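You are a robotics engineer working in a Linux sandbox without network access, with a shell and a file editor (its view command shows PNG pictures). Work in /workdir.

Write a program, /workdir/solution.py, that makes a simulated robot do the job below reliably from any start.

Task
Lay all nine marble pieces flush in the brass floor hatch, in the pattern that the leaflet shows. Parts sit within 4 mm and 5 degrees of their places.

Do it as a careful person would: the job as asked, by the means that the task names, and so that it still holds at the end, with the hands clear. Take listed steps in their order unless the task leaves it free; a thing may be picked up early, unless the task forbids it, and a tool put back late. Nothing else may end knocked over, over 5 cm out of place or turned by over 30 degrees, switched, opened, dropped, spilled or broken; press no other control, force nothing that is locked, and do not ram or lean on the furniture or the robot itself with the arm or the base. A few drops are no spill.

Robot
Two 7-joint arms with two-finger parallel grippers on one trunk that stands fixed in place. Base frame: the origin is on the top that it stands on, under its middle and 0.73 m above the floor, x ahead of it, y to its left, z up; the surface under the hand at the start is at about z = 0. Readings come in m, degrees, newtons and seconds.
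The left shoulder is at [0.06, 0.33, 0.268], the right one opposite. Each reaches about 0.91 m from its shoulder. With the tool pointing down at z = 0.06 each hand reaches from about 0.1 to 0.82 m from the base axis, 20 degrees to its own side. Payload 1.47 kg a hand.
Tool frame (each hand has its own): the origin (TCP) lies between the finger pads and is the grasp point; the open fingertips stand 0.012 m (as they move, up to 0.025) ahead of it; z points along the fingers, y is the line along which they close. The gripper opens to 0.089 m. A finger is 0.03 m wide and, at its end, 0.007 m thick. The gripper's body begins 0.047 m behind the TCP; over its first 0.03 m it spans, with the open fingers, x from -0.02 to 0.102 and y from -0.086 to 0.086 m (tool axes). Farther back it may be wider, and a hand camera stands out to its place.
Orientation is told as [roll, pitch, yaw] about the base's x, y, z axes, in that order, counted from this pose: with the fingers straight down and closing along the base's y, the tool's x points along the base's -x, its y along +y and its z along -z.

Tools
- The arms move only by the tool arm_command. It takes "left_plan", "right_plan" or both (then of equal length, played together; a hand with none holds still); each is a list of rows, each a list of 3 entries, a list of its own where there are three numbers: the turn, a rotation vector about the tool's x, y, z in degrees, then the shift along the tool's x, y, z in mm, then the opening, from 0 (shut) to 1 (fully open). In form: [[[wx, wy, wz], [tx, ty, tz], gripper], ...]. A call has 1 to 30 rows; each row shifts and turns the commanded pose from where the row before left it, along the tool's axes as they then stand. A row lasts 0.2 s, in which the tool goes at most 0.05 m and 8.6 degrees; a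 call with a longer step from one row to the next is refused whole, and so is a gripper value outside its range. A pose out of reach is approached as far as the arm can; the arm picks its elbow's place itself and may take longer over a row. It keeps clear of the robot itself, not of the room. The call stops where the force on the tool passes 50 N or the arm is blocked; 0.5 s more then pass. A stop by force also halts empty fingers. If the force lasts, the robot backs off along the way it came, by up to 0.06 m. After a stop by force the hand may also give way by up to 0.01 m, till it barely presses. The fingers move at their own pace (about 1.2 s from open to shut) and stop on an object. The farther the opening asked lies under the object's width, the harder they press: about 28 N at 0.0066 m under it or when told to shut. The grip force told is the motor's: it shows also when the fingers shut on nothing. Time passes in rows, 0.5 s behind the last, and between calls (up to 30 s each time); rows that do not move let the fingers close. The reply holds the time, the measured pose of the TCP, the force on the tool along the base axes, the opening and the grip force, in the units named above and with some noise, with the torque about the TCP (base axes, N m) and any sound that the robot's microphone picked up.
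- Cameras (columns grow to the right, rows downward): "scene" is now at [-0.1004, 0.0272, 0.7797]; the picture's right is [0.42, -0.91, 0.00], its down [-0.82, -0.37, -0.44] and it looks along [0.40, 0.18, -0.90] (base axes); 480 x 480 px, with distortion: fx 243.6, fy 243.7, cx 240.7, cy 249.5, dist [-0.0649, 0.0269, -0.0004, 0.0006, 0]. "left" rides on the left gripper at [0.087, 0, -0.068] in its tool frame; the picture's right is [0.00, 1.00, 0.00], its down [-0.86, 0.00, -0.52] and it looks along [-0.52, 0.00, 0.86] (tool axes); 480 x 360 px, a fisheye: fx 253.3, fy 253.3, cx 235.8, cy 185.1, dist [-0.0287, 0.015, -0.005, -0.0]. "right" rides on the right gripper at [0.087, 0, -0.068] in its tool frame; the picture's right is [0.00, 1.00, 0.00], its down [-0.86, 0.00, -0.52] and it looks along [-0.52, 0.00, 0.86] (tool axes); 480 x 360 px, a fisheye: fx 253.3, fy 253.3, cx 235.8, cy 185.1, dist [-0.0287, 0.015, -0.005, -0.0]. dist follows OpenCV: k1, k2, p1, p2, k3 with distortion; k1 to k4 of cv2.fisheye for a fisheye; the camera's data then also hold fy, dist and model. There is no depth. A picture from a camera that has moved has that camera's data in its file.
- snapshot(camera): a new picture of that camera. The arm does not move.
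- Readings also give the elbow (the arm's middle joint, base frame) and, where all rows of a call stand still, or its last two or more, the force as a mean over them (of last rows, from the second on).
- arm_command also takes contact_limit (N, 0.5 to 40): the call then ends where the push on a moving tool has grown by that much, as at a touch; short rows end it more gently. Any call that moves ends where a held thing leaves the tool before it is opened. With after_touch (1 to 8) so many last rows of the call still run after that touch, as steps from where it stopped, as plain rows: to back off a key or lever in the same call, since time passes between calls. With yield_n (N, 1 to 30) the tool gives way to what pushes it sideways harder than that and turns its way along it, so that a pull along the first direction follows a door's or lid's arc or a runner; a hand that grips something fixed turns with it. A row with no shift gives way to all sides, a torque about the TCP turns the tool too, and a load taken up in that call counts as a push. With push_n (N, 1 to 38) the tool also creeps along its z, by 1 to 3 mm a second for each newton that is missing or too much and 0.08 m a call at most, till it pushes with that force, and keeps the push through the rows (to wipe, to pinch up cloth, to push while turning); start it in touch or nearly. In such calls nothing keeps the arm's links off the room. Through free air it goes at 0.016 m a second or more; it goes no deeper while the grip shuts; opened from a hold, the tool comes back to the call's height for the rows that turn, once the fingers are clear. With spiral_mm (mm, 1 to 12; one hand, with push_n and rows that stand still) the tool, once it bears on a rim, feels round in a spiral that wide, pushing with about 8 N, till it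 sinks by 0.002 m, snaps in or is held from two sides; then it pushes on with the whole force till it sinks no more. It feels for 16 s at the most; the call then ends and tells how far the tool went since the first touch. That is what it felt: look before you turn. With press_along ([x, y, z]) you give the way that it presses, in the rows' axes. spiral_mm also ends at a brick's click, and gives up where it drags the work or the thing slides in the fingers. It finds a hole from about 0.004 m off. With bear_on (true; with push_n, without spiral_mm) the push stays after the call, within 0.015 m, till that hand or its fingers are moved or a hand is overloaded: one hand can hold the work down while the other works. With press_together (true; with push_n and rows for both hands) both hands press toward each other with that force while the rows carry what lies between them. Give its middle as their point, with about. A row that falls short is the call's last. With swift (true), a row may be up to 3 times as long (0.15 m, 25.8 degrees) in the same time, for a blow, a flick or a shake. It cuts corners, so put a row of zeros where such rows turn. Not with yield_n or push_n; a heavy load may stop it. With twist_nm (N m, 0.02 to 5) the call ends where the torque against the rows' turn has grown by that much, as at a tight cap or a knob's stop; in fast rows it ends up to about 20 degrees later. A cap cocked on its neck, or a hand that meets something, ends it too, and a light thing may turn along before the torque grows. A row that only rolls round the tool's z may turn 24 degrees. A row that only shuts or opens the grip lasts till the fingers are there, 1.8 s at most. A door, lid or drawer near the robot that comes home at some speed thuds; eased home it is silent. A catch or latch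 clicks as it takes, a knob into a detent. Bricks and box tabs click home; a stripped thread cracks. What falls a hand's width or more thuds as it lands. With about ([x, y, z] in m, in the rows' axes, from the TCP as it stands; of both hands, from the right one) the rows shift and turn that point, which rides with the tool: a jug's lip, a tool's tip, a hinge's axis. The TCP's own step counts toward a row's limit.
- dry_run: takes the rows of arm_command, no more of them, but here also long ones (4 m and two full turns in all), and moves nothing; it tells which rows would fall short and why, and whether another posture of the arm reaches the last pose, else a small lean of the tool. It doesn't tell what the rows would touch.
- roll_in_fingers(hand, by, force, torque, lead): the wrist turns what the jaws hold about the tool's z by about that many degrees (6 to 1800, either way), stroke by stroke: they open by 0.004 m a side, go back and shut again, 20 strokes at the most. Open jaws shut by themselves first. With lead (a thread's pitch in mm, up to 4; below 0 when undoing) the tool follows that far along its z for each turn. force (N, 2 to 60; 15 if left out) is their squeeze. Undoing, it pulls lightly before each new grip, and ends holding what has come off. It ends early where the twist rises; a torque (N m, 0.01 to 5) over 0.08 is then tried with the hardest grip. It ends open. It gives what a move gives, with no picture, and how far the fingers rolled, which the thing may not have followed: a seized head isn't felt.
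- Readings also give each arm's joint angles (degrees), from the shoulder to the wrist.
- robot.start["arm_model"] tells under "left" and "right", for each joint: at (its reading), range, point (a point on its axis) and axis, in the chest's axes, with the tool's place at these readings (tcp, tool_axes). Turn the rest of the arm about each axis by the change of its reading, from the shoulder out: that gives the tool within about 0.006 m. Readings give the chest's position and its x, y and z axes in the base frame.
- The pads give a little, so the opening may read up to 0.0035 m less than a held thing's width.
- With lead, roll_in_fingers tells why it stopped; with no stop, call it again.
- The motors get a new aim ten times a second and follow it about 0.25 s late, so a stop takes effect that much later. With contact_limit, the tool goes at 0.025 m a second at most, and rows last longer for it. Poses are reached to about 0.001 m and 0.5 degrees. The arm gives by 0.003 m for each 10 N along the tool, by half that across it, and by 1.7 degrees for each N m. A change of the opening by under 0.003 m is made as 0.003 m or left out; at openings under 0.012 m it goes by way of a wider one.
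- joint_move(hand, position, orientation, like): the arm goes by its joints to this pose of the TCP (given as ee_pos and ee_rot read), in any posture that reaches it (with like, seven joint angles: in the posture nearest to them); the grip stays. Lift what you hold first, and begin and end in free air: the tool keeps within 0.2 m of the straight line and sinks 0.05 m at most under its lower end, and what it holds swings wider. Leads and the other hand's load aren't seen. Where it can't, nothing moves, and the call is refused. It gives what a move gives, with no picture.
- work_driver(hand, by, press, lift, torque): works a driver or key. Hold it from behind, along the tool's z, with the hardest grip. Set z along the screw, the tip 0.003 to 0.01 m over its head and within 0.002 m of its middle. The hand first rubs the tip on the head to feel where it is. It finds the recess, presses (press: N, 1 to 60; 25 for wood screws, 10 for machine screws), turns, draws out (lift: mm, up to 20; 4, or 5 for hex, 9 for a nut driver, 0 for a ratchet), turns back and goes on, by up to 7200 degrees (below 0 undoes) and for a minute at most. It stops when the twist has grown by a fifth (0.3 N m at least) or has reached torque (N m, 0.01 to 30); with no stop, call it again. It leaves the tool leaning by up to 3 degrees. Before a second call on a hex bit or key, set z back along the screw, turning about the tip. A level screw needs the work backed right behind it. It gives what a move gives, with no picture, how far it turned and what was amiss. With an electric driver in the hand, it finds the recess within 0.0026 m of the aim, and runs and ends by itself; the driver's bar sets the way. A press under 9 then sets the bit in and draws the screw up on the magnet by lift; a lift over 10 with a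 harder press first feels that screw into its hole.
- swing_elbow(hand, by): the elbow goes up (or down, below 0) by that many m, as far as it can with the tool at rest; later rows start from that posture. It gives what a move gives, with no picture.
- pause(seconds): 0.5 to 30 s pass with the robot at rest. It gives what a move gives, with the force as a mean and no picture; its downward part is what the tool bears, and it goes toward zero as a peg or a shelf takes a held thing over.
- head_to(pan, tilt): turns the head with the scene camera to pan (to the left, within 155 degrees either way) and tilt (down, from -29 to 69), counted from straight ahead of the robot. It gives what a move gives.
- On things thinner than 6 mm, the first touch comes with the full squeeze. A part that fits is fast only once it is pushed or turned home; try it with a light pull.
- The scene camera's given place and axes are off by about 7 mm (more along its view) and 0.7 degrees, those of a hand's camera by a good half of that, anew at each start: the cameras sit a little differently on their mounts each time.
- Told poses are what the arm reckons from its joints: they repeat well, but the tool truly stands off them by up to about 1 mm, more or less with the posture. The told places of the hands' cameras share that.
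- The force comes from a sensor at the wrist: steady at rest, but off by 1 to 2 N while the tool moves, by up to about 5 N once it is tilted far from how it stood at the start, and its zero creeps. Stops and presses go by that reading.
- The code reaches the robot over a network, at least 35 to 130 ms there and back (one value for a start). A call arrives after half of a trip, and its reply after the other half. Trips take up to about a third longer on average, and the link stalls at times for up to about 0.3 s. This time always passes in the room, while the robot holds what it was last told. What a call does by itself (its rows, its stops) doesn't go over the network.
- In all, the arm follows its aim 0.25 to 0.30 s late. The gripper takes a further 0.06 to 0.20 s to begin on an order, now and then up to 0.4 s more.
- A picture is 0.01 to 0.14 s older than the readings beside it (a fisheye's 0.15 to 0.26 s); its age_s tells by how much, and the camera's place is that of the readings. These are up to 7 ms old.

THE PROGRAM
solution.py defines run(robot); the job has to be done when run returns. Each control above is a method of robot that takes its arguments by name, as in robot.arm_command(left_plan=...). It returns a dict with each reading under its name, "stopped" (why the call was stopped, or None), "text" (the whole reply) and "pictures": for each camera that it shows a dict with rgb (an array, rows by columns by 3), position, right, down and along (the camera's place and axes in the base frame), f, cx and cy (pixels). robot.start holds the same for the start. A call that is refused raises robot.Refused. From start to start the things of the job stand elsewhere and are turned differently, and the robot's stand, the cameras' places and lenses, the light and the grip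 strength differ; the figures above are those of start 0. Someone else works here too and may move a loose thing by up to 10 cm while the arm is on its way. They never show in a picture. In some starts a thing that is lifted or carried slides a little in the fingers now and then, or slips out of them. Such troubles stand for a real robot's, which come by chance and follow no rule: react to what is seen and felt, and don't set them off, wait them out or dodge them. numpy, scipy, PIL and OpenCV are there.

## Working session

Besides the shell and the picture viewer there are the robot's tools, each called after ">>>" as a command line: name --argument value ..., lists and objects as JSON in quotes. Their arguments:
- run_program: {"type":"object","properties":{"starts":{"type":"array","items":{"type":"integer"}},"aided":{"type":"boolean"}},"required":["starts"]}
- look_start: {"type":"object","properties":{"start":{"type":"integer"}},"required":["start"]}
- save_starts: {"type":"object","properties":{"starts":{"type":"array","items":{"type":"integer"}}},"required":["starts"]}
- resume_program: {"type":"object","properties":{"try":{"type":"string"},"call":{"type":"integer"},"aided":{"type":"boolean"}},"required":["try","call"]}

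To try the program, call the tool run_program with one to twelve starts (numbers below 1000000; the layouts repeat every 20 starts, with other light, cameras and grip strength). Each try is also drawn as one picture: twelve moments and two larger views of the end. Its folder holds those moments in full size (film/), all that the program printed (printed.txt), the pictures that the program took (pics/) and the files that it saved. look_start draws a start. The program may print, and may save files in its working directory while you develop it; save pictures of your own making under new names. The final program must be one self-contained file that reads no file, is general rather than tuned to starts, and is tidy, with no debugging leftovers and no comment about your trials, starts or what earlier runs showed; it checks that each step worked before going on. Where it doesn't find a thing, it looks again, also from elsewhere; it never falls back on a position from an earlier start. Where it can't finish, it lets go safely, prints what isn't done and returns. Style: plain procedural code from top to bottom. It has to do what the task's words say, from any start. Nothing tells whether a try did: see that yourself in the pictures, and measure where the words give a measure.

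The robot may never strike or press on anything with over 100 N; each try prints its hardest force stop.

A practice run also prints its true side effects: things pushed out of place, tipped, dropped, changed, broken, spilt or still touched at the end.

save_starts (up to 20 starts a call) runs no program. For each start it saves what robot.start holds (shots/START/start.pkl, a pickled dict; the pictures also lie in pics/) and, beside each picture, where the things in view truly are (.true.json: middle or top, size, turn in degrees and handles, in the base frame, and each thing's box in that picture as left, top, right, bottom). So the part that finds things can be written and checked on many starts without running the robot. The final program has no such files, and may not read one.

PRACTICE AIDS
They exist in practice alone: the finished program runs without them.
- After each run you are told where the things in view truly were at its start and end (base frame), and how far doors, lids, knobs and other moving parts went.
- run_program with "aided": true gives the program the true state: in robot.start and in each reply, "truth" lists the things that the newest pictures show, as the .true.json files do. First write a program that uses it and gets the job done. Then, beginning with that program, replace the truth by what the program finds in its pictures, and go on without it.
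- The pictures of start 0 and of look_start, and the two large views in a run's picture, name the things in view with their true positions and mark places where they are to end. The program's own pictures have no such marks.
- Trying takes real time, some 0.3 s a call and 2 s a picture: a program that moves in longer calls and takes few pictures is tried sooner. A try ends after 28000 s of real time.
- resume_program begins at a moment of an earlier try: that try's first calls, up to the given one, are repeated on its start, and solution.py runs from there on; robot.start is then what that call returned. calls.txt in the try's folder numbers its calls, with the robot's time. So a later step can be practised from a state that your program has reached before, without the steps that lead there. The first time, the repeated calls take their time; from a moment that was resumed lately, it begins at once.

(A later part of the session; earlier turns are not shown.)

```bash
cd /workdir && sed -n 1,520p solution.py
```

```text
"""Lays the nine marble pieces in the brass floor hatch, in the leaflet's order and pattern.

Lengths are in metres, angles in degrees, poses are 4 x 4 matrices in the base frame.
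"""
import itertools

import cv2
import numpy as np
from scipy.spatial.transform import Rotation

MM = 0.001
THICK = 16 * MM
RIM_TOP = 22 * MM
RIM_OUTER = 81 * MM
RIM_INNER = 76 * MM
WALL = 75.3 * MM
STRIP = MM * np.array([[-74.3, -12.2], [74.3, -12.2], [49.9, 12.2], [-49.9, 12.2]])
TILE = MM * np.array([[24.7, 24.7], [-24.7, 24.7], [-24.7, -6.0], [-6.0, -24.7], [24.7, -24.7]])
SQUARE = np.array([[1.0, 1.0], [-1.0, 1.0], [-1.0, -1.0], [1.0, -1.0]])
OUTLINE = {"strip": STRIP, "white": TILE, "black": TILE, "diamond": 13.1 * MM * SQUARE}
WIDTH = {kind: np.ptp(outline[:, 1]) for kind, outline in OUTLINE.items()}
# The leaflet is a tent; this is its printed side, from the middle of its foot.
LEAFLET = np.array([[0.0, 0.21, 0.0], [0.0, -0.21, 0.0], [0.135, -0.21, 0.265], [0.135, 0.21, 0.265]])


# ---------------------------------------------------------------- poses and outlines

def pose(x=0.0, y=0.0, z=0.0, yaw=0.0, pitch=0.0, roll=0.0):
    T = np.eye(4)
    T[:3, :3] = Rotation.from_euler("xyz", [roll, pitch, yaw], degrees=True).as_matrix()
    T[:3, 3] = x, y, z
    return T


def nudge(step):
    """The pose of a shift (first three numbers) and a rotation vector in radians (last three)."""
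    T = np.eye(4)
    T[:3, :3] = Rotation.from_rotvec(step[3:]).as_matrix()
    T[:3, 3] = step[:3]
    return T


def step_of(T):
    return np.concatenate([T[:3, 3], Rotation.from_matrix(T[:3, :3]).as_rotvec()])


def inverse(T):
    return np.linalg.inv(T)


def apply(T, points):
    return points @ T[:3, :3].T + T[:3, 3]


def unit(v):
    return v / np.maximum(np.linalg.norm(v, axis=-1, keepdims=True), 1e-12)


def wrap(angle, period=360):
    return (angle + period / 2) % period - period / 2


def yaw_of(T):
    return np.degrees(np.arctan2(T[1, 0], T[0, 0]))


def level_pose(T, z):
    return pose(T[0, 3], T[1, 3], z, yaw_of(T))


def tilt_of(T):
    return np.degrees(np.arccos(min(1.0, abs(T[2, 2]))))


def stands(T):
    """Whether a piece in that pose stands on its side."""
    return tilt_of(T) > 70


def apart(a, b):
    """The distance between two poses, seen from above."""
    return np.hypot(*(a - b)[:2, 3])


def at_height(outline, z):
    return np.column_stack([outline, np.full(len(outline), z)])


def corners(kind):
    return np.vstack([at_height(OUTLINE[kind], z) for z in (THICK / 2, -THICK / 2)])


def side_normals(outline):
    along = unit(np.roll(outline, -1, 0) - outline)
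    return np.column_stack([along[:, 1], -along[:, 0]])


def along_outline(outline, spacing, margin=0.0):
    """Evenly spaced points on a closed outline, each with the number of its side."""
    points, sides = [], []
    for i, (a, b) in enumerate(zip(outline, np.roll(outline, -1, 0))):
        length = np.linalg.norm(b - a)
        count = max(3, int(length / spacing))
        points.append(a + np.linspace(margin, length - margin, count)[:, None] * (b - a) / length)
        sides += [i] * count
    return np.vstack(points), np.array(sides)


# ---------------------------------------------------------------- edge models

def edge_ring(outline, z, face, spacing, inward=False, tint=(0, 0, 0)):
    """Rows of (point, direction, normal of the level face, normal of the side face, tint) round an outline.

    The tint is a mix of red, green and blue that has to fall off across the edge, away from the body.
    """
    points, sides = along_outline(outline, spacing, 2.5 * MM)
    normal = at_height(side_normals(outline)[sides], 0.0)
    rows = at_height(points, z), np.cross([0, 0, 1], normal), [0, 0, face], -normal if inward else normal, tint
    return np.stack(np.broadcast_arrays(*rows), 1)


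def piece_edges(kind):
    """A piece's upper and lower edges; the tiles and the diamond are undercut."""
    spacing = {"strip": 4 * MM, "diamond": 2 * MM}.get(kind, 3 * MM)
    top, bottom = (edge_ring(OUTLINE[kind], face * THICK / 2, face, spacing) for face in (1, -1))
    top[:, 0] -= 0.15 * MM * top[:, 3]
    bottom[:, 0] -= (0.3 if kind == "strip" else 1.0) * MM * bottom[:, 3]
    return np.vstack([top, bottom])


def corner_edges(kind):
    """The short edges that join a piece's top to its underside."""
    normals = at_height(side_normals(OUTLINE[kind]), 0.0)
    return np.array([[[x, y, z], [0, 0, 1], before, after, [0, 0, 0]] for z in np.linspace(-6 * MM, 6 * MM, 7)
                     for (x, y), before, after in zip(OUTLINE[kind], np.roll(normals, 1, 0), normals)])


def leaflet_edges():
    sheet = pose(pitch=-np.degrees(np.arctan2(LEAFLET[2, 2], LEAFLET[2, 0])))[:3, :3]
    return edge_ring((LEAFLET @ sheet)[:, :2], 0.0, 1, 10 * MM) @ sheet.T


EDGES = {kind: piece_edges(kind) for kind in OUTLINE}
EDGES["leaflet"] = leaflet_edges()
BRASS_TINT = (0, 2, -1)
EDGES["hatch"] = np.vstack([edge_ring(RIM_OUTER * SQUARE, 0.0, 1, 5 * MM, tint=BRASS_TINT),
                            edge_ring(RIM_INNER * SQUARE, 0.0, 1, 5 * MM, inward=True, tint=BRASS_TINT),
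                            edge_ring(RIM_OUTER * SQUARE, -RIM_TOP, -1, 10 * MM)])


# ---------------------------------------------------------------- pictures

def to_pixels(view, points):
    """Projects base frame points through the view's lens."""
    local = (points - view["pose"][:3, 3]) @ view["pose"][:3, :3]
    x, y, z = local[..., 0], local[..., 1], local[..., 2]
    k = view["dist"]
    if view["model"] == "fisheye":
        radius = np.maximum(np.hypot(x, y), 1e-9)
        angle = np.minimum(np.arctan2(radius, z), np.pi / 2)
        a2 = angle * angle
        scale = angle * (1 + a2 * (k[0] + a2 * (k[1] + a2 * (k[2] + a2 * k[3])))) / radius
        u, v = x * scale, y * scale
    else:
        a, b = x / np.maximum(z, 1e-3), y / np.maximum(z, 1e-3)
        r2 = a * a + b * b
        scale = 1 + r2 * (k[0] + r2 * (k[1] + r2 * k[4]))
        u = a * scale + 2 * k[2] * a * b + k[3] * (r2 + 2 * a * a)
        v = b * scale + 2 * k[3] * a * b + k[2] * (r2 + 2 * b * b)
    return np.stack([view["f"] * u + view["cx"], view["fy"] * v + view["cy"]], -1)


def sample(image, pixels, how=cv2.INTER_LINEAR):
    flat = np.clip(pixels, -999, 9999).astype(np.float32).reshape(len(pixels), -1, 2)
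    return cv2.remap(image, flat, None, how).reshape(pixels.shape[:-1] + image.shape[2:])


def cover(view, points, margin=3):
    """The view with the convex body spanned by the points blanked out."""
    pairs = points[:, None, None] + np.linspace(0, 1, 5)[:, None] * (points[None, :, None] - points[:, None, None])
    hull = cv2.convexHull(np.round(to_pixels(view, pairs.reshape(-1, 3))).astype(np.int32))
    clear = view["clear"].copy()
    cv2.fillConvexPoly(clear, hull, 0)
    cv2.polylines(clear, [hull], True, 0, 2 * margin)
    return dict(view, clear=clear)


def fingertip_reach(width):
    """How far the fingertips stand ahead of the TCP; the jaws swing on 55 mm links."""
    return np.sqrt((55 * MM) ** 2 - ((width - 19 * MM) / 2) ** 2) - 30 * MM


def box(xs, ys, zs):
    return np.array([[x, y, z] for x in xs for y in ys for z in zs])


def finger_boxes(width):
    """Boxes in the tool frame round each finger's pad and round its knuckle."""
    tip, boxes = fingertip_reach(width), []
    for side in (1, -1):
        inner = side * width / 2
        boxes.append(box([-16 * MM, 16 * MM], [inner, inner + side * 8 * MM], [tip, tip - 40 * MM]))
        boxes.append(np.vstack([box([-18 * MM, 18 * MM], [inner, inner + side * 16 * MM], [tip - 30 * MM]),
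                                box([-20 * MM, 20 * MM], [side * 15 * MM, inner + side * 50 * MM], [-47 * MM])]))
    return boxes


def make_view(picture, mount=np.eye(4), tool=None, width=None):
    """A picture with its camera's pose and masks: what the lens shows well, and what of that is clear of fingers."""
    camera = np.eye(4)
    camera[:3, :3] = Rotation.from_matrix(np.column_stack([picture[k] for k in ("right", "down", "along")])).as_matrix()
    camera[:3, 3] = picture["position"]
    rows, columns = picture["rgb"].shape[:2]
    clear = np.zeros((rows, columns), np.uint8)
    clear[4:-4, 4:-4] = 1
    view = {key: picture[key] for key in ("f", "fy", "cx", "cy", "dist", "model")}
    view.update(pose=camera @ mount, image=picture["rgb"].astype(np.float32), lens=clear, clear=clear, tool=tool)
    if tool is not None:
        v, u = np.mgrid[:rows, :columns]
        clear[(np.hypot(u - view["cx"], v - view["cy"]) > 245) | (v > rows - 30)] = 0
        for body in finger_boxes(width):
            view = cover(view, apply(tool, body), 4)
    return view


# ---------------------------------------------------------------- fitting a model to edges

PROFILE_STEP = 0.5


def trace(view, edges, T, reach):
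    """Looks across each visible model edge.

    Gives the edge strength at offsets of -reach to reach pixels, and how many pixels the edge
    moves for a small step of the model's pose and of the camera's pose.
    """
    points = apply(T, edges[:, 0])
    to_eye = unit(view["pose"][:3, 3] - points) @ T[:3, :3]
    level, side = (to_eye * edges[:, 2]).sum(1), (to_eye * edges[:, 3]).sum(1)
    pixels = to_pixels(view, points)
    seen = ((level > 0) | (side > 0.12)) & (sample(view["clear"], pixels[:, None], cv2.INTER_NEAREST)[:, 0] > 0)
    if not seen.any():
        return np.zeros((0, int(2 * reach / PROFILE_STEP) + 1)), np.zeros((0, 6)), np.zeros((0, 6)), edges[:0]
    points, pixels, edges = points[seen], pixels[seen], edges[seen]
    slope = np.stack([to_pixels(view, points + 1e-4 * axis) - pixels for axis in T[:3, :3].T], 2) / 1e-4
    tangent = unit(np.einsum("nij,nj->ni", slope, edges[:, 1]))
    normal = tangent[:, ::-1] * [1, -1]
    normal[np.einsum("ni,nij,nj->n", normal, slope, edges[:, 3]) < 0] *= -1
    offsets = np.arange(-reach - 1, reach + 1.01, PROFILE_STEP)
    grid = (pixels[:, None, None] + offsets[:, None, None] * normal[:, None, None]
            + np.arange(-2, 3)[:, None] * tangent[:, None, None])
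    colour = np.sqrt(np.maximum(sample(view["image"], grid, cv2.INTER_CUBIC).mean(2), 0) + 10)
    change = colour[:, 4:] - colour[:, :-4]
    strength = np.linalg.norm(change, axis=2) * (np.einsum("nki,ni->nk", change, edges[:, 4]) <= 0)
    pull = np.einsum("ni,nij->nj", normal, slope)
    by_model = np.hstack([pull, np.cross(edges[:, 0], pull)])
    in_camera = inverse(view["pose"]) @ T
    pull = pull @ in_camera[:3, :3].T
    by_camera = -np.hstack([pull, np.cross(apply(in_camera, edges[:, 0]), pull)])
    return strength, by_model, by_camera, edges


def peaks(strength):
    """The strength at its local maxima, and their offsets in pixels."""
    before, middle, after = strength[:, :-2], strength[:, 1:-1], strength[:, 2:]
    height = np.where((middle >= before) & (middle > after), middle, 0.0)
    fine = 0.5 * (before - after) / np.minimum(before - 2 * middle + after, -1e-6)
    offset = (np.arange(middle.shape[1]) - middle.shape[1] // 2 + np.clip(fine, -1, 1)) * PROFILE_STEP
    return height, offset


def weight_of(height):
    """Counts a clear edge as 1 and grain as 0."""
    return height ** 2 / (height ** 2 + 0.6 ** 2)


def nearest_edges(strength):
    """For each profile the offset of the edge that belongs to it, and how clear that edge is."""
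    height, offset = peaks(strength)
    best = np.argmax(weight_of(height) * np.exp(-offset ** 2 / 4.5), 1)
    rows = np.arange(len(best))
    return offset[rows, best], weight_of(height[rows, best])


def search_step(traces, spread, pixel_tolerance, random):
    """The pose step, among many drawn within the spread, that lays most of the model on edges."""
    height, _ = peaks(np.vstack([t[0] for t in traces]))
    slopes = np.vstack([t[1] for t in traces])
    bins = np.arange(height.shape[1])
    bell = np.exp(-0.5 * ((bins[:, None] - bins) * PROFILE_STEP / pixel_tolerance) ** 2)
    reward = np.pad((weight_of(height)[:, None, :] * bell).max(2), ((0, 0), (1, 1)))
    rows = np.arange(len(reward))

    def score(steps):
        columns = np.rint(steps @ slopes.T / PROFILE_STEP).astype(int) + reward.shape[1] // 2
        return reward[rows, np.clip(columns, 0, reward.shape[1] - 1)].mean(1) - 0.002 * ((steps / spread) ** 2).sum(1)

    steps = random.normal(size=(1500, 6)) * spread
    steps[0] = 0
    for scale in (0.5, 0.35, 0.25, 0.15, 0.1, 0.05):
        best = steps[np.argsort(-score(steps))[:40]]
        scatter = random.normal(size=(600, 6)) * spread * scale * (random.random((600, 6)) < 0.6)
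        steps = np.vstack([best, np.repeat(best, 15, 0) + scatter])
    return steps[np.argmax(score(steps))]


def fit(views, edges, guess, doubt):
    """Fits a model to the views, from a guess with that doubt along and about the model's three axes.

    Gives the pose and the share of the model's visible edges that the pictures bear out.
    """
    spread = np.concatenate([doubt[:3], np.radians(doubt[3:])]) + 1e-6
    random = np.random.default_rng(0)
    T = guess
    for scale, tolerance in ((1.0, 1.5), (0.4, 0.9)):
        slopes = np.vstack([trace(view, edges, T, 1)[1] for view in views])
        if len(slopes) < 12:
            return guess, 0.0
        reach = int(np.clip(3 * np.linalg.norm(slopes * spread * scale, axis=1).mean(), 3, 30))
        T = T @ nudge(search_step([trace(view, edges, T, reach) for view in views], spread * scale, tolerance, random))
    for _ in range(6):
        traces = [trace(view, edges, T, 3) for view in views]
        slopes = np.vstack([t[1] for t in traces])
        if len(slopes) < 12:
            return guess, 0.0
        offset, clarity = nearest_edges(np.vstack([t[0] for t in traces]))
        weight = clarity / (1 + (offset / 0.6) ** 2)
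        drift = step_of(inverse(guess) @ T)
        T = T @ nudge(np.linalg.solve(slopes.T * weight @ slopes + np.diag(1 / spread ** 2),
                                      slopes.T @ (weight * offset) - drift / spread ** 2))
    return T, float(np.mean(clarity * np.exp(-offset ** 2 / 2)))


def fit_mount(views, hatch):
    """Finds how a hand camera truly sits on its mount, and the hatch's pose, from several views of the hatch."""
    spread = np.array([0.02, 0.02, 0.5 * MM, 1e-5, 1e-5, 0.1] + [4 * MM] * 3 + [0.007] * 3)
    mount = np.eye(4)
    for _ in range(3):
        rows, wanted = [], []
        for view in (dict(view, pose=view["pose"] @ mount) for view in views):
            T, support = fit([view], EDGES["hatch"], hatch, [4 * MM, 4 * MM, 4 * MM, 0.3, 0.3, 1])
            if support > 0.4:
                strength, by_model, by_camera, _ = trace(view, EDGES["hatch"], T, 3)
                offset, clarity = nearest_edges(strength)
                weight = np.sqrt(clarity / (1 + (offset / 0.6) ** 2))
                rows.append(np.hstack([by_model, by_camera]) * weight[:, None])
                wanted.append((offset + by_model @ step_of(inverse(hatch) @ T) + by_camera @ step_of(mount)) * weight)
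        if len(rows) < 3:
            return None
        rows, wanted = np.vstack(rows + [np.diag(3 / spread)]), np.concatenate(wanted + [np.zeros(12)])
        step = np.linalg.lstsq(rows, wanted, rcond=None)[0]
        mount, hatch = nudge(step[6:]), level_pose(hatch @ nudge(step[:6]), RIM_TOP)
    return mount, hatch


# ---------------------------------------------------------------- finding things

WORKSPACE = np.array([[0.0, -0.5], [0.64, 0.72]])
CELL = 2 * MM
BRASS_REDNESS = 1.13


def likeness(kind, rgb):
    """A value that is higher by 1 or more on a thing of this kind than on what lies round it."""
    tone = np.sqrt(np.maximum(rgb, 0) + 10)
    if kind == "hatch":
        return (tone[..., 1] - tone[..., 2]) / 1.5
    if kind == "white":
        return tone.min(-1) / 1.3
    if kind == "black":
        return -tone.max(-1) / 1.3
    return (tone[..., 0] - tone[..., 1]) / 0.8


def probes(kind):
    """Pairs of points just inside and just outside the outline of a kind."""
    outline = RIM_OUTER * SQUARE if kind == "hatch" else OUTLINE[kind]
    spacing, gap = {"hatch": (20 * MM, 5 * MM), "strip": (10 * MM, 3 * MM)}.get(kind, (8 * MM, 3 * MM))
    points, sides = along_outline(outline, spacing, 5 * MM)
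    normals = side_normals(outline)[sides]
    return at_height(points - gap * normals, 0.0), at_height(points + gap * normals, 0.0)


def upper_face(kind, T):
    """The map from a piece's outline to the face that it turns up."""
    if stands(T):
        return level_pose(T, T[2, 3] + WIDTH[kind] / 2) @ np.diag([1, THICK / WIDTH[kind], 1, 1])
    return T @ pose(z=THICK / 2)


def contrast(view, kind, T):
    """The share of a piece's outline along which the view shows the right step in colour."""
    inner, outer = (to_pixels(view, apply(upper_face(kind, T), p))[:, None] for p in probes(kind))
    seen = (sample(view["clear"], inner, cv2.INTER_NEAREST) & sample(view["clear"], outer, cv2.INTER_NEAREST)) > 0
    step = likeness(kind, sample(view["image"], inner)) - likeness(kind, sample(view["image"], outer))
    return float(np.mean(np.clip(step, -0.5, 1) * seen))


def tones_on(view, kind, T):
    """The tones of those points on a piece's upper face that are in view."""
    points = np.vstack([probes(kind)[0] * scale for scale in (0.4, 0.8)])
    pixels = to_pixels(view, apply(upper_face(kind, T), points))[:, None]
    seen = sample(view["clear"], pixels, cv2.INTER_NEAREST)[:, 0] > 0
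    return np.sqrt(sample(view["image"], pixels)[seen, 0] + 10)


def has_colour(view, kind, T):
    """Whether the view shows the kind's colour at that pose.

    Amber is redder than brass, or pink under glare. The tiles are grey, and glare leaves part of a black one dark.
    """
    tones = tones_on(view, kind, T)
    if len(tones) < 10:
        return False
    red, green, blue = np.median(tones, 0)
    if kind in ("strip", "diamond"):
        pink = red - green * view["brass"] / BRASS_REDNESS > max(0.8, 0.75 * (green - blue))
        return pink or red / green > view["brass"] + 0.045
    darkest = np.percentile(tones.mean(1), 15) / np.sqrt(np.median(view["image"][view["clear"] > 0]) + 10)
    return np.ptp([red, green, blue]) < 2.4 and (darkest > 0.95 if kind == "white" else darkest < 1.03)


def candidates(view, kind, count, area=WORKSPACE):
    """The places in the area where the view, seen from above, looks most like the kind: (score, x, y, yaw)."""
    pad = 64
    xs, ys = (np.arange(low - pad * CELL, high + pad * CELL, CELL) for low, high in area.T)
    pixels = to_pixels(view, np.stack(np.broadcast_arrays(xs[:, None], ys, RIM_TOP), -1))
    seen = sample(view["clear"], pixels, cv2.INTER_NEAREST) > 0
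    value = np.where(seen, likeness(kind, sample(view["image"], pixels)), np.nan).astype(np.float32)
    shape = (len(xs) - 2 * pad, len(ys) - 2 * pad)
    best, best_yaw = np.zeros(shape, np.float32), np.zeros(shape)
    period, step = {"hatch": (90, 3), "strip": (360, 4), "diamond": (90, 15)}.get(kind, (360, 10))
    for yaw in range(0, period, step):
        inner, outer = (np.rint(apply(pose(yaw=yaw), p)[:, :2] / CELL).astype(int) + pad for p in probes(kind))
        score = np.zeros(shape, np.float32)
        for (a, b), (c, d) in zip(inner, outer):
            difference = value[a:a + shape[0], b:b + shape[1]] - value[c:c + shape[0], d:d + shape[1]]
            score += np.clip(cv2.patchNaNs(difference, 0.0), -0.5, 1)
        best_yaw[score > best] = yaw
        best = np.maximum(best, score)
    best = cv2.GaussianBlur(best / len(inner), (0, 0), 0.7)
    found = []
    for _ in range(count):
        i, j = np.unravel_index(np.argmax(best), shape)
        if best[i, j] > 0.45:
            found.append((float(best[i, j]), xs[i + pad], ys[j + pad], best_yaw[i, j]))
        cv2.circle(best, (int(j), int(i)), 14, 0, -1)
    return found


def find_hatch(view):
    """The pose of the middle of the hatch's rim, with its x axis as near to straight ahead as may be."""
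    for score, x, y, yaw in candidates(view, "hatch", 1):
        if score > 0.6:
            return pose(x, y, RIM_TOP, wrap(yaw, 90))
    return None


def find_leaflet(view):
    """The pose of the middle of the leaflet's foot, from the pale sheet's outline round its drawings."""
    along, sheet = np.linspace(0.05, 0.95, 9), LEAFLET[[1, 3]] - LEAFLET[0]
    spots = [(u, v) for u in along for v in (0, 1)] + [(u, v) for u in (0, 1) for v in along]
    outward = np.array([[(u == 1) - 1.0 * (u == 0), (v == 1) - 1.0 * (v == 0)] for u, v in spots]) * [0.02, 0.03]
    inner, outer = (LEAFLET[0] + (np.array(spots) + sign * outward) @ sheet for sign in (-0.6, 1))
    drawings = LEAFLET[0] + np.array([[u, v] for u in (0.14, 0.38, 0.62, 0.86) for v in (0.2, 0.62)]) @ sheet
    tone = np.sqrt(view["image"] + 10)
    bright = tone.sum(2)
    warm = cv2.GaussianBlur(tone[..., 0] - tone[..., 2], (0, 0), 2)
    warm -= np.median(warm)
    feet = np.array([[x, y, 0] for x in np.arange(0.3, 0.75, 0.006) for y in np.arange(-0.3, 0.6, 0.008)])
    best = (0.45, None)
    for yaw in range(-36, 37, 3):
        spots_in, spots_out, spots_drawn = (to_pixels(view, feet[:, None] + apply(pose(yaw=yaw), p))
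                                            for p in (inner, outer, drawings))
        score = 0.7 * np.clip((sample(bright, spots_in) - sample(bright, spots_out)) / 3, -0.5, 1).mean(1)
        score += 0.3 * np.clip(sample(warm, spots_drawn), 0, 1).mean(1)
        if score.max() > best[0]:
            best = (score.max(), pose(*feet[np.argmax(score)], yaw))
    return best[1]


def support_of(fitted):
    return fitted[1]


def fit_lying(views, kind, guess, shift, any_way_round):
    """Fits a piece that lies flat or leans on something."""
    turns = {"strip": (0, 180), "diamond": (0,)}.get(kind, (0, 90, 180, 270)) if any_way_round else (0,)
    doubt = [shift, shift, 3 * MM, 10, 4, 2] if kind == "strip" else [shift, shift, 3 * MM, 9, 9, 5]
    first = max((fit(views, EDGES[kind], guess @ pose(yaw=turn), doubt) for turn in turns), key=support_of)
    leaning, support = max(first, fit(views, EDGES[kind], first[0], doubt), key=support_of)
    flat = fit(views, EDGES[kind], level_pose(leaning, leaning[2, 3]), [1.5 * MM, 1.5 * MM, 3 * MM, 0, 0, 1.5])
    # What leans stands on the table or higher, and rises by at least the thickness of a board.
    underside = apply(leaning, at_height(OUTLINE[kind], -THICK / 2))[:, 2]
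    if np.ptp(underside) > 6 * MM and underside.min() > -3 * MM and support > support_of(flat) + 0.04:
        return leaning, support
    return flat


def fit_standing(views, kind, guess):
    """Fits a strip or the diamond that stands on its side."""
    edges = np.vstack([EDGES[kind], corner_edges(kind)])
    turns = [pose(roll=90), pose(roll=-90) if kind == "strip" else pose(yaw=90, roll=90)]
    doubt = [5 * MM, 4 * MM, 5 * MM, 0, 2 if kind == "strip" else 4, 0]
    return max((fit(views, edges, level_pose(guess, guess[2, 3]) @ turn, doubt) for turn in turns), key=support_of)


def fit_piece(views, kind, guess, shift=3 * MM, any_way_round=False):
    """Fits a loose piece however it has come to rest. Gives its pose and support."""
    lying = fit_lying(views, kind, level_pose(guess, guess[2, 3]) if stands(guess) else guess, shift, any_way_round)
    if kind in ("white", "black"):
        return lying
    standing = fit_standing(views, kind, guess if stands(guess) else lying[0])
    return standing if support_of(standing) > max(support_of(lying) + 0.04, 0.65) else lying


def gap_between(a, b):
    """The width of the gap between two convex outlines; below 0 where they overlap."""
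    def beyond(first, second):
        normals = side_normals(first)
```

```bash
cd /workdir && sed -n 520,1030p solution.py
```

```text
        normals = side_normals(first)
        return ((second @ normals.T).min(0) - (first * normals).sum(1)).max()
    return max(beyond(a, b), beyond(b, a))


def footprint(kind, T):
    """A piece's outline as seen from above."""
    return cv2.convexHull(apply(T, corners(kind))[:, :2].round(4).astype(np.float32))[:, 0].astype(float)


def find_pieces(views, kind, count, taken, area=WORKSPACE):
    """Up to count pieces of a kind, best first, that do not coincide with any of the taken (kind, pose)."""
    spots = [spot for view in views for spot in candidates(view, kind, count + 5, area)]
    guesses = []
    for _, x, y, yaw in sorted(spots, reverse=True):
        guess = pose(x, y, RIM_TOP - THICK / 2, yaw)
        if not any(apart(guess, other) < 8 * MM for other in guesses + [T for k, T in taken if k == kind]):
            guesses.append(guess)
    scored = []
    for guess in guesses[:2 * count + 4]:
        T, support = fit_piece(views, kind, guess, 4 * MM, any_way_round=True)
        colour = max(contrast(view, kind, T) * has_colour(view, kind, T) for view in views)
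        if support > 0.6 and colour > 0.55 and -2 * MM < T[2, 3] < 50 * MM:
            scored.append((support + colour, T))
    found = []
    for _, T in sorted(scored, key=lambda s: -s[0]):
        others = taken + [(kind, other) for other in found]
        if all(gap_between(footprint(kind, T), footprint(k, other)) > -6 * MM or T[2, 3] > other[2, 3] + 7 * MM
               for k, other in others):
            found.append(T)
    return found[:count]


# ---------------------------------------------------------------- moving the hands

SIDE = {"left": 1, "right": -1}
OTHER = {"left": "right", "right": "left"}
SHOULDER = {hand: np.array([0.06, 0.33 * side, 0.268]) for hand, side in SIDE.items()}
DOWN = np.diag([-1.0, 1.0, -1.0, 1.0])
FULL_OPENING = 89 * MM
CARRY_HEIGHT = 0.078
# At this height the fingers pass over the leaflet and the wrist stays under the shelf on the wall.
TOP_HEIGHT = 0.3

# What the program knows: the last reading and the busy hand; each hand's opening, its camera's mount and how red
# brass looks to it; the poses of the hatch and the leaflet; the loose pieces and the filled places;
# finds that a closer look did not bear out, tool poses that failed, and the drags and presses already made.
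known = {}


def reading(hand, name):
    return known["reading"][hand + "_" + name]


def wrench(hand):
    return np.concatenate([reading(hand, "wrist_force"), reading(hand, "wrist_torque")])


def tool_pose(hand):
    roll, pitch, yaw = reading(hand, "ee_rot")
    return pose(*reading(hand, "ee_pos"), yaw, pitch, roll) @ DOWN


def upright(x, y, z, heading, lean=0.0):
    """A tool pose pointing down; with lean the camera's side rises."""
    return pose(x, y, z, heading, lean) @ DOWN


def heading_of(tool):
    return yaw_of(tool @ DOWN)


def raised(T, by):
    return pose(z=by) @ T


def raised_to(T, height):
    return raised(T, max(0.0, height - T[2, 3]))


def backed_off(tool, by):
    return tool @ pose(z=-by)


def mismatch(a, b):
    """How far two poses are apart, with a turn counted at an arm of 0.1 m."""
    step = step_of(inverse(a) @ b)
    return np.linalg.norm(step[:3]) + 0.1 * np.linalg.norm(step[3:])


def bearing(hand, tool):
    x, y = tool[:2, 3] - SHOULDER[hand][:2]
    return np.degrees(np.arctan2(y, x))


def wrist_angle(hand, tool):
    """Where the wrist stands in its one turn of travel, from 0 to 360."""
    return (heading_of(tool) - bearing(hand, tool)) % 360


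def interpolate(hand, waypoints, step=40 * MM, turn_step=8.0):
    """Poses from the tool through the waypoints, turning the way round that the wrist allows."""
    path = [tool_pose(hand)]
    wrist = 180 + SIDE[hand] * reading(hand, "joint angles")[6]
    wrist += wrap(wrist_angle(hand, path[0]) - wrist)
    for goal in waypoints:
        start = path[-1]
        turn = wrap(heading_of(goal) - heading_of(start))
        wrist += turn - wrap(bearing(hand, goal) - bearing(hand, start))
        detour = 360 * (int(wrist < -12) - int(wrist > 372)) * (mismatch(start, goal) > 40 * MM)
        turn, wrist = turn + detour, wrist + detour
        lean = step_of(inverse(pose(yaw=turn) @ start) @ goal) * [0, 0, 0, 1, 1, 1]
        distance = np.linalg.norm(goal[:3, 3] - start[:3, 3])
        count = int(np.ceil(max(distance / step, (abs(turn) + np.degrees(np.linalg.norm(lean))) / turn_step) - 1e-6))
        for share in np.arange(1, count + 1) / max(count, 1):
            T = pose(yaw=turn * share) @ start @ nudge(lean * share)
            T[:3, 3] = start[:3, 3] + share * (goal[:3, 3] - start[:3, 3])
            path.append(T)
    return path


def rows_of(path, opening):
    steps = [step_of(inverse(a) @ b) for a, b in zip(path, path[1:])]
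    grip = float(np.clip(opening / FULL_OPENING, 0, 1))
    return [[np.degrees(s[3:]).tolist(), (s[:3] / MM).tolist(), grip] for s in steps]


def move(robot, hand, waypoints, step=40 * MM, settle=0, **limits):
    """Moves through the waypoints and rests for settle rows. Tells whether the hand got there unhindered."""
    path = interpolate(hand, waypoints, step)
    path += [path[-1]] * settle
    for first in range(0, len(path) - 1, 30):
        part = path[first:first + 31]
        known["reading"] = robot.arm_command(**{hand + "_plan": rows_of(part, known["opening"][hand])}, **limits)
        if known["reading"]["stopped"] or mismatch(part[-1], tool_pose(hand)) > 12 * MM:
            return False
    return True


def creep(robot, hand, waypoints, force=3.0, step=1.5 * MM):
    """Moves slowly and stops at a touch. Tells whether nothing was touched."""
    return move(robot, hand, waypoints, step, contact_limit=force)


def set_opening(robot, hand, opening):
    known["opening"][hand] = opening
    move(robot, hand, [], settle=1)


def in_reach(robot, hand, waypoints):
    path = interpolate(hand, waypoints, 80 * MM, 30.0)
    if len(path) > 31:
        path = interpolate(hand, waypoints, 300 * MM, 90.0)
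    if len(path) < 2:
        return True
    try:
        return "fall short" not in robot.dry_run(**{hand + "_plan": rows_of(path, known["opening"][hand])})["text"]
    except robot.Refused:
        return False


def look(robot, hand):
    picture = robot.snapshot(camera=hand)["pictures"][hand]
    view = make_view(picture, known["mount"][hand], tool_pose(hand), reading(hand, "gripper_width"))
    return dict(view, brass=known["brass"][hand])


def look_from_head(robot):
    return dict(make_view(robot.snapshot(camera="scene")["pictures"]["scene"]), brass=BRASS_REDNESS)


def gate(hand):
    """A high pose in front of the hand's own shoulder, where the elbow swings freely."""
    return upright(0.3, 0.27 * SIDE[hand], TOP_HEIGHT, 90 * SIDE[hand])


def rest(hand):
    return upright(0.22, 0.58 * SIDE[hand], TOP_HEIGHT, 90 * SIDE[hand])


def parked(hand):
    return mismatch(tool_pose(hand), rest(hand)) < 15 * MM


def raise_elbow(robot, hand):
    known["reading"] = robot.swing_elbow(hand=hand, by=0.3)


def park(robot, hand):
    """Takes the hand up and out to its own side, with the elbow upright."""
    if not parked(hand):
        move(robot, hand, [raised_to(tool_pose(hand), TOP_HEIGHT)])
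        if move(robot, hand, [gate(hand), rest(hand)]):
            raise_elbow(robot, hand)


def take_turn(robot, hand):
    """Makes room for this hand, and brings it forward if it is parked."""
    park(robot, OTHER[hand])
    known["busy"] = hand
    if parked(hand):
        move(robot, hand, [gate(hand)])
        raise_elbow(robot, hand)


# ---------------------------------------------------------------- keeping clear

def lattice(xs, ys, zs, spacing):
    return box(*(np.linspace(a, b, 2 + int(abs(b - a) / spacing)) for a, b in (xs, ys, zs)))


# The gripper's knuckles, its camera and the wrist, as points in the tool frame.
HAND_BODY = np.vstack([lattice((-0.02, 0.02), (-0.086, 0.086), (-0.047, -0.11), 0.03),
                       lattice((0.02, 0.105), (-0.04, 0.04), (-0.047, -0.12), 0.03),
                       lattice((-0.045, 0.045), (-0.05, 0.05), (-0.11, -0.3), 0.05)])


def distance_to(points, outline, T, bottom, top):
    """How far the points keep from a prism on the outline; below 0 where one is inside."""
    local = apply(inverse(T), points)
    normals = side_normals(outline)
    beside = (local[:, :2] @ normals.T - (outline * normals).sum(1)).max(1)
    return np.maximum(beside, np.maximum(bottom - local[:, 2], local[:, 2] - top)).min()


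def room_by_leaflet(points):
    section = np.array([[0.0, 0.0], [0.193, 0.0], LEAFLET[2, ::2]])
    return distance_to(points, section, known["leaflet"] @ pose(roll=90), -0.21, 0.21)


def room_by_robot(hand, points):
    """How far the points keep from the arm's own foot, from the other arm and from the head's post."""
    columns = np.array([SHOULDER[hand][:2], SHOULDER[OTHER[hand]][:2], [0.0, 0.0]])
    return (np.linalg.norm(points[:, None, :2] - columns, axis=2) - [0.066, 0.1, 0.05]).min()


def room_by_pieces(points, pieces):
    """How far the points keep from the pieces (kind, pose) and from the hatch's walls."""
    wall = np.array([[RIM_OUTER, RIM_OUTER], [WALL, RIM_OUTER], [WALL, -RIM_OUTER], [RIM_OUTER, -RIM_OUTER]])
    room = [distance_to(points, wall, known["hatch"] @ pose(yaw=yaw), -RIM_TOP, 0.0) for yaw in (0, 90, 180, 270)]
    return min(room + [distance_to(points, OUTLINE[kind], T, -THICK / 2, THICK / 2) for kind, T in pieces])


def wrist_of(tool):
    return tool[:3, 3] - 0.247 * tool[:3, 2]


def room_in_reach(hand, tool):
    """How far the wrist keeps from the arm's folded and stretched limits, and from the other arm."""
    own, other = wrist_of(tool) - SHOULDER[hand], wrist_of(tool) - SHOULDER[OTHER[hand]]
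    span = np.hypot(np.hypot(*own[:2]) - 0.076, own[2])
    return min(span - 0.095, 0.645 - span, np.hypot(*other[:2]) - 0.24)


def awkwardness(hand, tool):
    """Small for a tool pose with room to spare, more as it gets tight, infinite where it can't be."""
    body = apply(tool, HAND_BODY)
    leaflet, reach, columns = room_by_leaflet(body), room_in_reach(hand, tool), room_by_robot(hand, body)
    floor = body[:, 2].min() - 33 * MM
    if leaflet < 5 * MM or reach < 0 or columns < 0 or floor < 0:
        return np.inf
    wrist = abs(wrist_angle(hand, tool) - 180)
    shortfalls = [1 - leaflet / 0.06, 1 - reach / 0.04, 1 - columns / 0.04, 1 - floor / 0.025, (wrist - 155) / 40]
    return sum(max(0.0, s) for s in shortfalls) + np.hypot(*(tool[:3, 3] - SHOULDER[hand])[:2])


def take_route(robot, hand, goal, height, load, onward):
    """Goes to the goal by the first route, at that height or more, that is clear of the leaflet and in reach."""
    start, body = tool_pose(hand), np.vstack([HAND_BODY, load])
    at_start, at_goal = (room_by_leaflet(apply(T, body)) for T in (start, goal))
    needed = min(27 * MM, at_start, at_goal) - 2 * MM
    if at_goal < 3 * MM:
        return False
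    middle = (start[1, 3] + goal[1, 3]) / 2
    spots = [(0.3, start[1, 3]), (0.26, middle), (0.27, 0.05), (0.3, middle)]
    for level in (height, max(height, 0.15), TOP_HEIGHT):
        up, over = (raised_to(T, level) for T in (start, goal))
        turns = [[upright(*spot, up[2, 3], heading_of(T)) for T in (start, goal)] for spot in spots]
        routes = [[up] + turn + [over, goal] for turn in [[]] + turns]
        clear = [route for route in routes
                 if min(room_by_leaflet(apply(T, body)) for T in interpolate(hand, route)) > needed]
        for route in clear[:1] + clear[1:][-1:]:
            if in_reach(robot, hand, route + list(onward)):
                return move(robot, hand, route, settle=1)
    return False


def travel(robot, hand, goal, height=CARRY_HEIGHT, load=np.zeros((0, 3)), onward=()):
    """Goes to the goal at that height or more. Tells whether the hand got there.

    The load is what the hand holds, as points in the tool frame; the onward poses have to be in reach too.
    An elbow that a reach close to the shoulder has swung aside is set upright before a long way.
    """
    start = tool_pose(hand)
    elbow = apply(pose(yaw=-bearing(hand, start)), reading(hand, "elbow") - SHOULDER[hand])
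    if abs(elbow[1]) > 0.13 and apart(start, goal) > 0.08:
        height, spot = max(height, CARRY_HEIGHT), start.copy()
        spot[:3, 3] = *gate(hand)[:2, 3], max(height, start[2, 3])
        if take_route(robot, hand, spot, height, load, ()):
            raise_elbow(robot, hand)
        elif known["reading"]["stopped"]:
            return False
    return take_route(robot, hand, goal, height, load, onward)


# ---------------------------------------------------------------- getting to know the table

# The leaflet's steps: the kind of piece and its places in the hatch's frame.
STEPS = [("strip", [pose(62.5 * MM, 0, -THICK / 2, 90), pose(-62.5 * MM, 0, -THICK / 2, -90)]),
         ("strip", [pose(0, 62.5 * MM, -THICK / 2, 180), pose(0, -62.5 * MM, -THICK / 2, 0)]),
         ("white", [pose(25 * MM, -25 * MM, -THICK / 2, -90), pose(-25 * MM, 25 * MM, -THICK / 2, 90)]),
         ("black", [pose(25 * MM, 25 * MM, -THICK / 2, 0), pose(-25 * MM, -25 * MM, -THICK / 2, 180)]),
         ("diamond", [pose(0, 0, -THICK / 2, 45)])]
PLACES = [(step, kind, T) for step, (kind, poses) in enumerate(STEPS) for T in poses]


def in_hatch(T):
    """The base frame's pose of a pose in the hatch's frame."""
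    return known["hatch"] @ T


def laid_pieces(but=None):
    return [(PLACES[place][1], in_hatch(PLACES[place][2])) for place in known["laid"] if place != but]


def missing(kind):
    """How many pieces of the kind are neither laid nor known to lie somewhere."""
    return sum(k == kind for _, k, _ in PLACES) - sum(k == kind for k, _ in laid_pieces() + known["loose"])


def spot_hatch(robot):
    """Looks for the hatch and the leaflet with the head turned one way after another. Tells whether it found both."""
    hatch = leaflet = None
    for pan, tilt in ((20, 62), (40, 55), (0, 55), (-25, 55), (15, 40), (25, 69), (5, 69)):
        known["reading"] = robot.head_to(pan=pan, tilt=tilt)
        view = look_from_head(robot)
        hatch = find_hatch(view) if hatch is None else hatch
        leaflet = find_leaflet(view) if leaflet is None else leaflet
        if hatch is not None and leaflet is not None:
            known.update(hatch=hatch, leaflet=leaflet)
            return True
    return False


def fit_hatch(view, guess, shift):
    return fit([view], EDGES["hatch"], guess, [shift, shift, 0.7 * MM, 0.1, 0.1, 0.5])


def follow_hatch(view, shift=3 * MM):
    """Measures the hatch anew, searching the whole view if it has moved by more than about the shift.

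    Tells whether it was seen.
    """
    T, support = fit_hatch(view, known["hatch"], shift)
    if support < 0.6:
        guess = find_hatch(view)
        if guess is None:
            return False
        guess = guess @ pose(yaw=90 * round(wrap(yaw_of(known["hatch"]) - yaw_of(guess)) / 90))
        T, support = fit([view], EDGES["hatch"], guess, [4 * MM, 4 * MM, 3 * MM, 0.1, 0.1, 2])
    if support > 0.5:
        known["hatch"] = level_pose(T, RIM_TOP)
    return support > 0.5


def measure_leaflet(views):
    guesses = [known["leaflet"] @ pose(x, y) for x in np.arange(-0.06, 0.061, 0.015) for y in (-0.03, 0, 0.03)]
    T, support = max((fit(views, EDGES["leaflet"], guess, [8 * MM, 10 * MM, 0, 0, 0, 3]) for guess in guesses),
                     key=support_of)
    if support > 0.55:
        known["leaflet"] = T


def calibrate(robot, hand):
    """Measures the hand camera's mount on the hatch. Tells whether the views then agree."""
    take_turn(robot, hand)
    known["mount"][hand], views = np.eye(4), []
    for heading, height in ((45, 0.2), (0, 0.1), (90, 0.09), (135, 0.15)):
        x, y, _ = known["hatch"][:3, 3]
        if travel(robot, hand, upright(x, y, height, SIDE[hand] * heading), height):
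            views.append(look(robot, hand))
            if len(views) == 1 and not follow_hatch(views[0]):
                return False
    result = fit_mount(views, known["hatch"])
    if result is None:
        return False
    mount, hatch = result
    views = [dict(view, pose=view["pose"] @ mount) for view in views]
    known["mount"][hand], known["hatch"] = mount, hatch
    measure_leaflet(views)
    floor = tones_on(views[0], "white", in_hatch(pose(z=-THICK / 2)))
    if len(floor) > 0:
        known["brass"][hand] = np.median(floor[:, 0] / floor[:, 1])
    return all(apart(fit_hatch(view, hatch, 1.5 * MM)[0], hatch) < 1.5 * MM for view in views)


def around(T, radius=0.16):
    return T[:2, 3] + np.array([[-radius], [radius]])


def false_finds():
    """The finds that a closer look has twice not borne out."""
    return [(kind, T) for i, (kind, T) in enumerate(known["doubted"])
            if any(k == kind and apart(T, other) < 15 * MM for k, other in known["doubted"][:i])]


def without_leaflet(view):
    """The view with the leaflet blanked out band by band, so that its drawings aren't taken for pieces."""
    for y in np.linspace(-0.175, 0.175, 6):
        view = cover(view, apply(known["leaflet"] @ pose(y=y), LEAFLET * [1, 1 / 6, 1]))
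    return view


def note_pieces(views, area=WORKSPACE):
    """Adds the missing pieces that the views show to the loose ones."""
    views = [without_leaflet(view) for view in views]
    for kind in OUTLINE:
        if missing(kind) > 0:
            found = find_pieces(views, kind, missing(kind), laid_pieces() + known["loose"] + false_finds(), area)
            known["loose"] += [(kind, T) for T in found]


def look_from(robot, hand, stations):
    """Views from those of the stations that the hand can get to."""
    take_turn(robot, hand)
    known["opening"][hand] = FULL_OPENING
    views = [look(robot, hand) for station in stations if travel(robot, hand, station, min(0.2, station[2, 3]))]
    if not views:
        park(robot, hand)
    return views


def survey(robot, hand, shift=0.0):
    """Looks over the hand's side of the table from three places."""
    side = SIDE[hand]
    stations = [upright(x + shift, known["hatch"][1, 3] + side * (out - 2 * shift), 0.26, side * 90, 20)
                for x, out in ((0.33, 0.17), (0.27, 0.3), (0.33, 0.43))]
    note_pieces(look_from(robot, hand, stations))


def look_around(robot, hand, T):
    """Looks at the table round a pose from two sides."""
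    x, y = np.clip(T[0, 3], 0.24, known["leaflet"][0, 3] - 0.06), T[1, 3]
    stations = [upright(x, y, 0.17, SIDE[hand] * heading) for heading in (135, 45)]
    note_pieces(look_from(robot, hand, stations), around(T))


def search(robot, kind):
    """Looks for the missing pieces of a kind from more and more places, beginning under the busy hand."""
    busy = known["busy"]
    for T in (tool_pose(busy), known["hatch"]):
        if missing(kind) > 0:
            look_around(robot, busy, T)
    for shift in (0.0, 0.05, -0.05):
        for hand in (known["busy"], OTHER[known["busy"]]):
            if missing(kind) > 0:
                survey(robot, hand, shift)
    if missing(kind) > 0:
        known["doubted"] = []
        park(robot, known["busy"])
        note_pieces([look_from_head(robot)])


# ---------------------------------------------------------------- choosing a piece and a grasp

JAW_PLAY = 10 * MM
# The fingertips take only the top of a piece, so that its lower part can enter the hatch.
GRIP_DEPTH = 9 * MM
# Leans of the tool and depths of the grip: for cramped spots, and for pieces that lie half sunk between others.
OTHER_GRIPS = [(lean, 12 * MM) for lean in (15, -15, 30, 45)] + [(0, 5 * MM)]
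# How far off its middle a piece may be taken.
OFFSETS = {"strip": MM * np.arange(-45, 46, 15), "white": MM * np.arange(-12, 13, 12),
           "black": MM * np.arange(-12, 13, 12), "diamond": [0.0]}


def grasp_pose(kind, turn, offset=0.0, lean=0.0, depth=GRIP_DEPTH):
    """The tool's pose in a piece's frame, with the fingertips that deep below the piece's top."""
    tip = THICK / 2 - depth + 15 * MM * abs(np.sin(np.radians(lean)))
    return pose(yaw=turn) @ pose(offset, 0, tip, 0, lean) @ pose(z=fingertip_reach(WIDTH[kind])) @ DOWN


def finger_points(kind):
    """The room that the fingers need beside a piece, as points in the tool frame."""
    half, tip = WIDTH[kind] / 2, fingertip_reach(WIDTH[kind])
    pad = lattice((-15 * MM, 15 * MM), (half + MM, half + JAW_PLAY / 2 + 8 * MM), (tip, tip - 24 * MM), 6 * MM)
    return np.vstack([pad, pad * [1, -1, 1]])


def trouble(hand, tool):
    """The awkwardness of a tool pose, and more for each failure with the wrist there or in that very pose."""
    near = [T for h, T in known["failed"] if h == hand and np.linalg.norm(wrist_of(T) - wrist_of(tool)) < 25 * MM]
    return awkwardness(hand, tool) + sum(2 + 1.5 * (mismatch(T, tool) < 20 * MM) for T in near)


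def spins(kind):
    """The turns that leave a kind's outline as it is."""
    return [pose(yaw=turn) for turn in ((0, 90, 180, 270) if kind == "diamond" else (0,))]


def others_than(index):
    return laid_pieces() + known["loose"][:index] + known["loose"][index + 1:]


def turns_of(kind):
    return (0, 180) if kind == "strip" else (0, 90, 180, 270)


def room_for_fingers(kind, tool, others):
    return room_by_pieces(apply(tool, finger_points(kind)), others)
```

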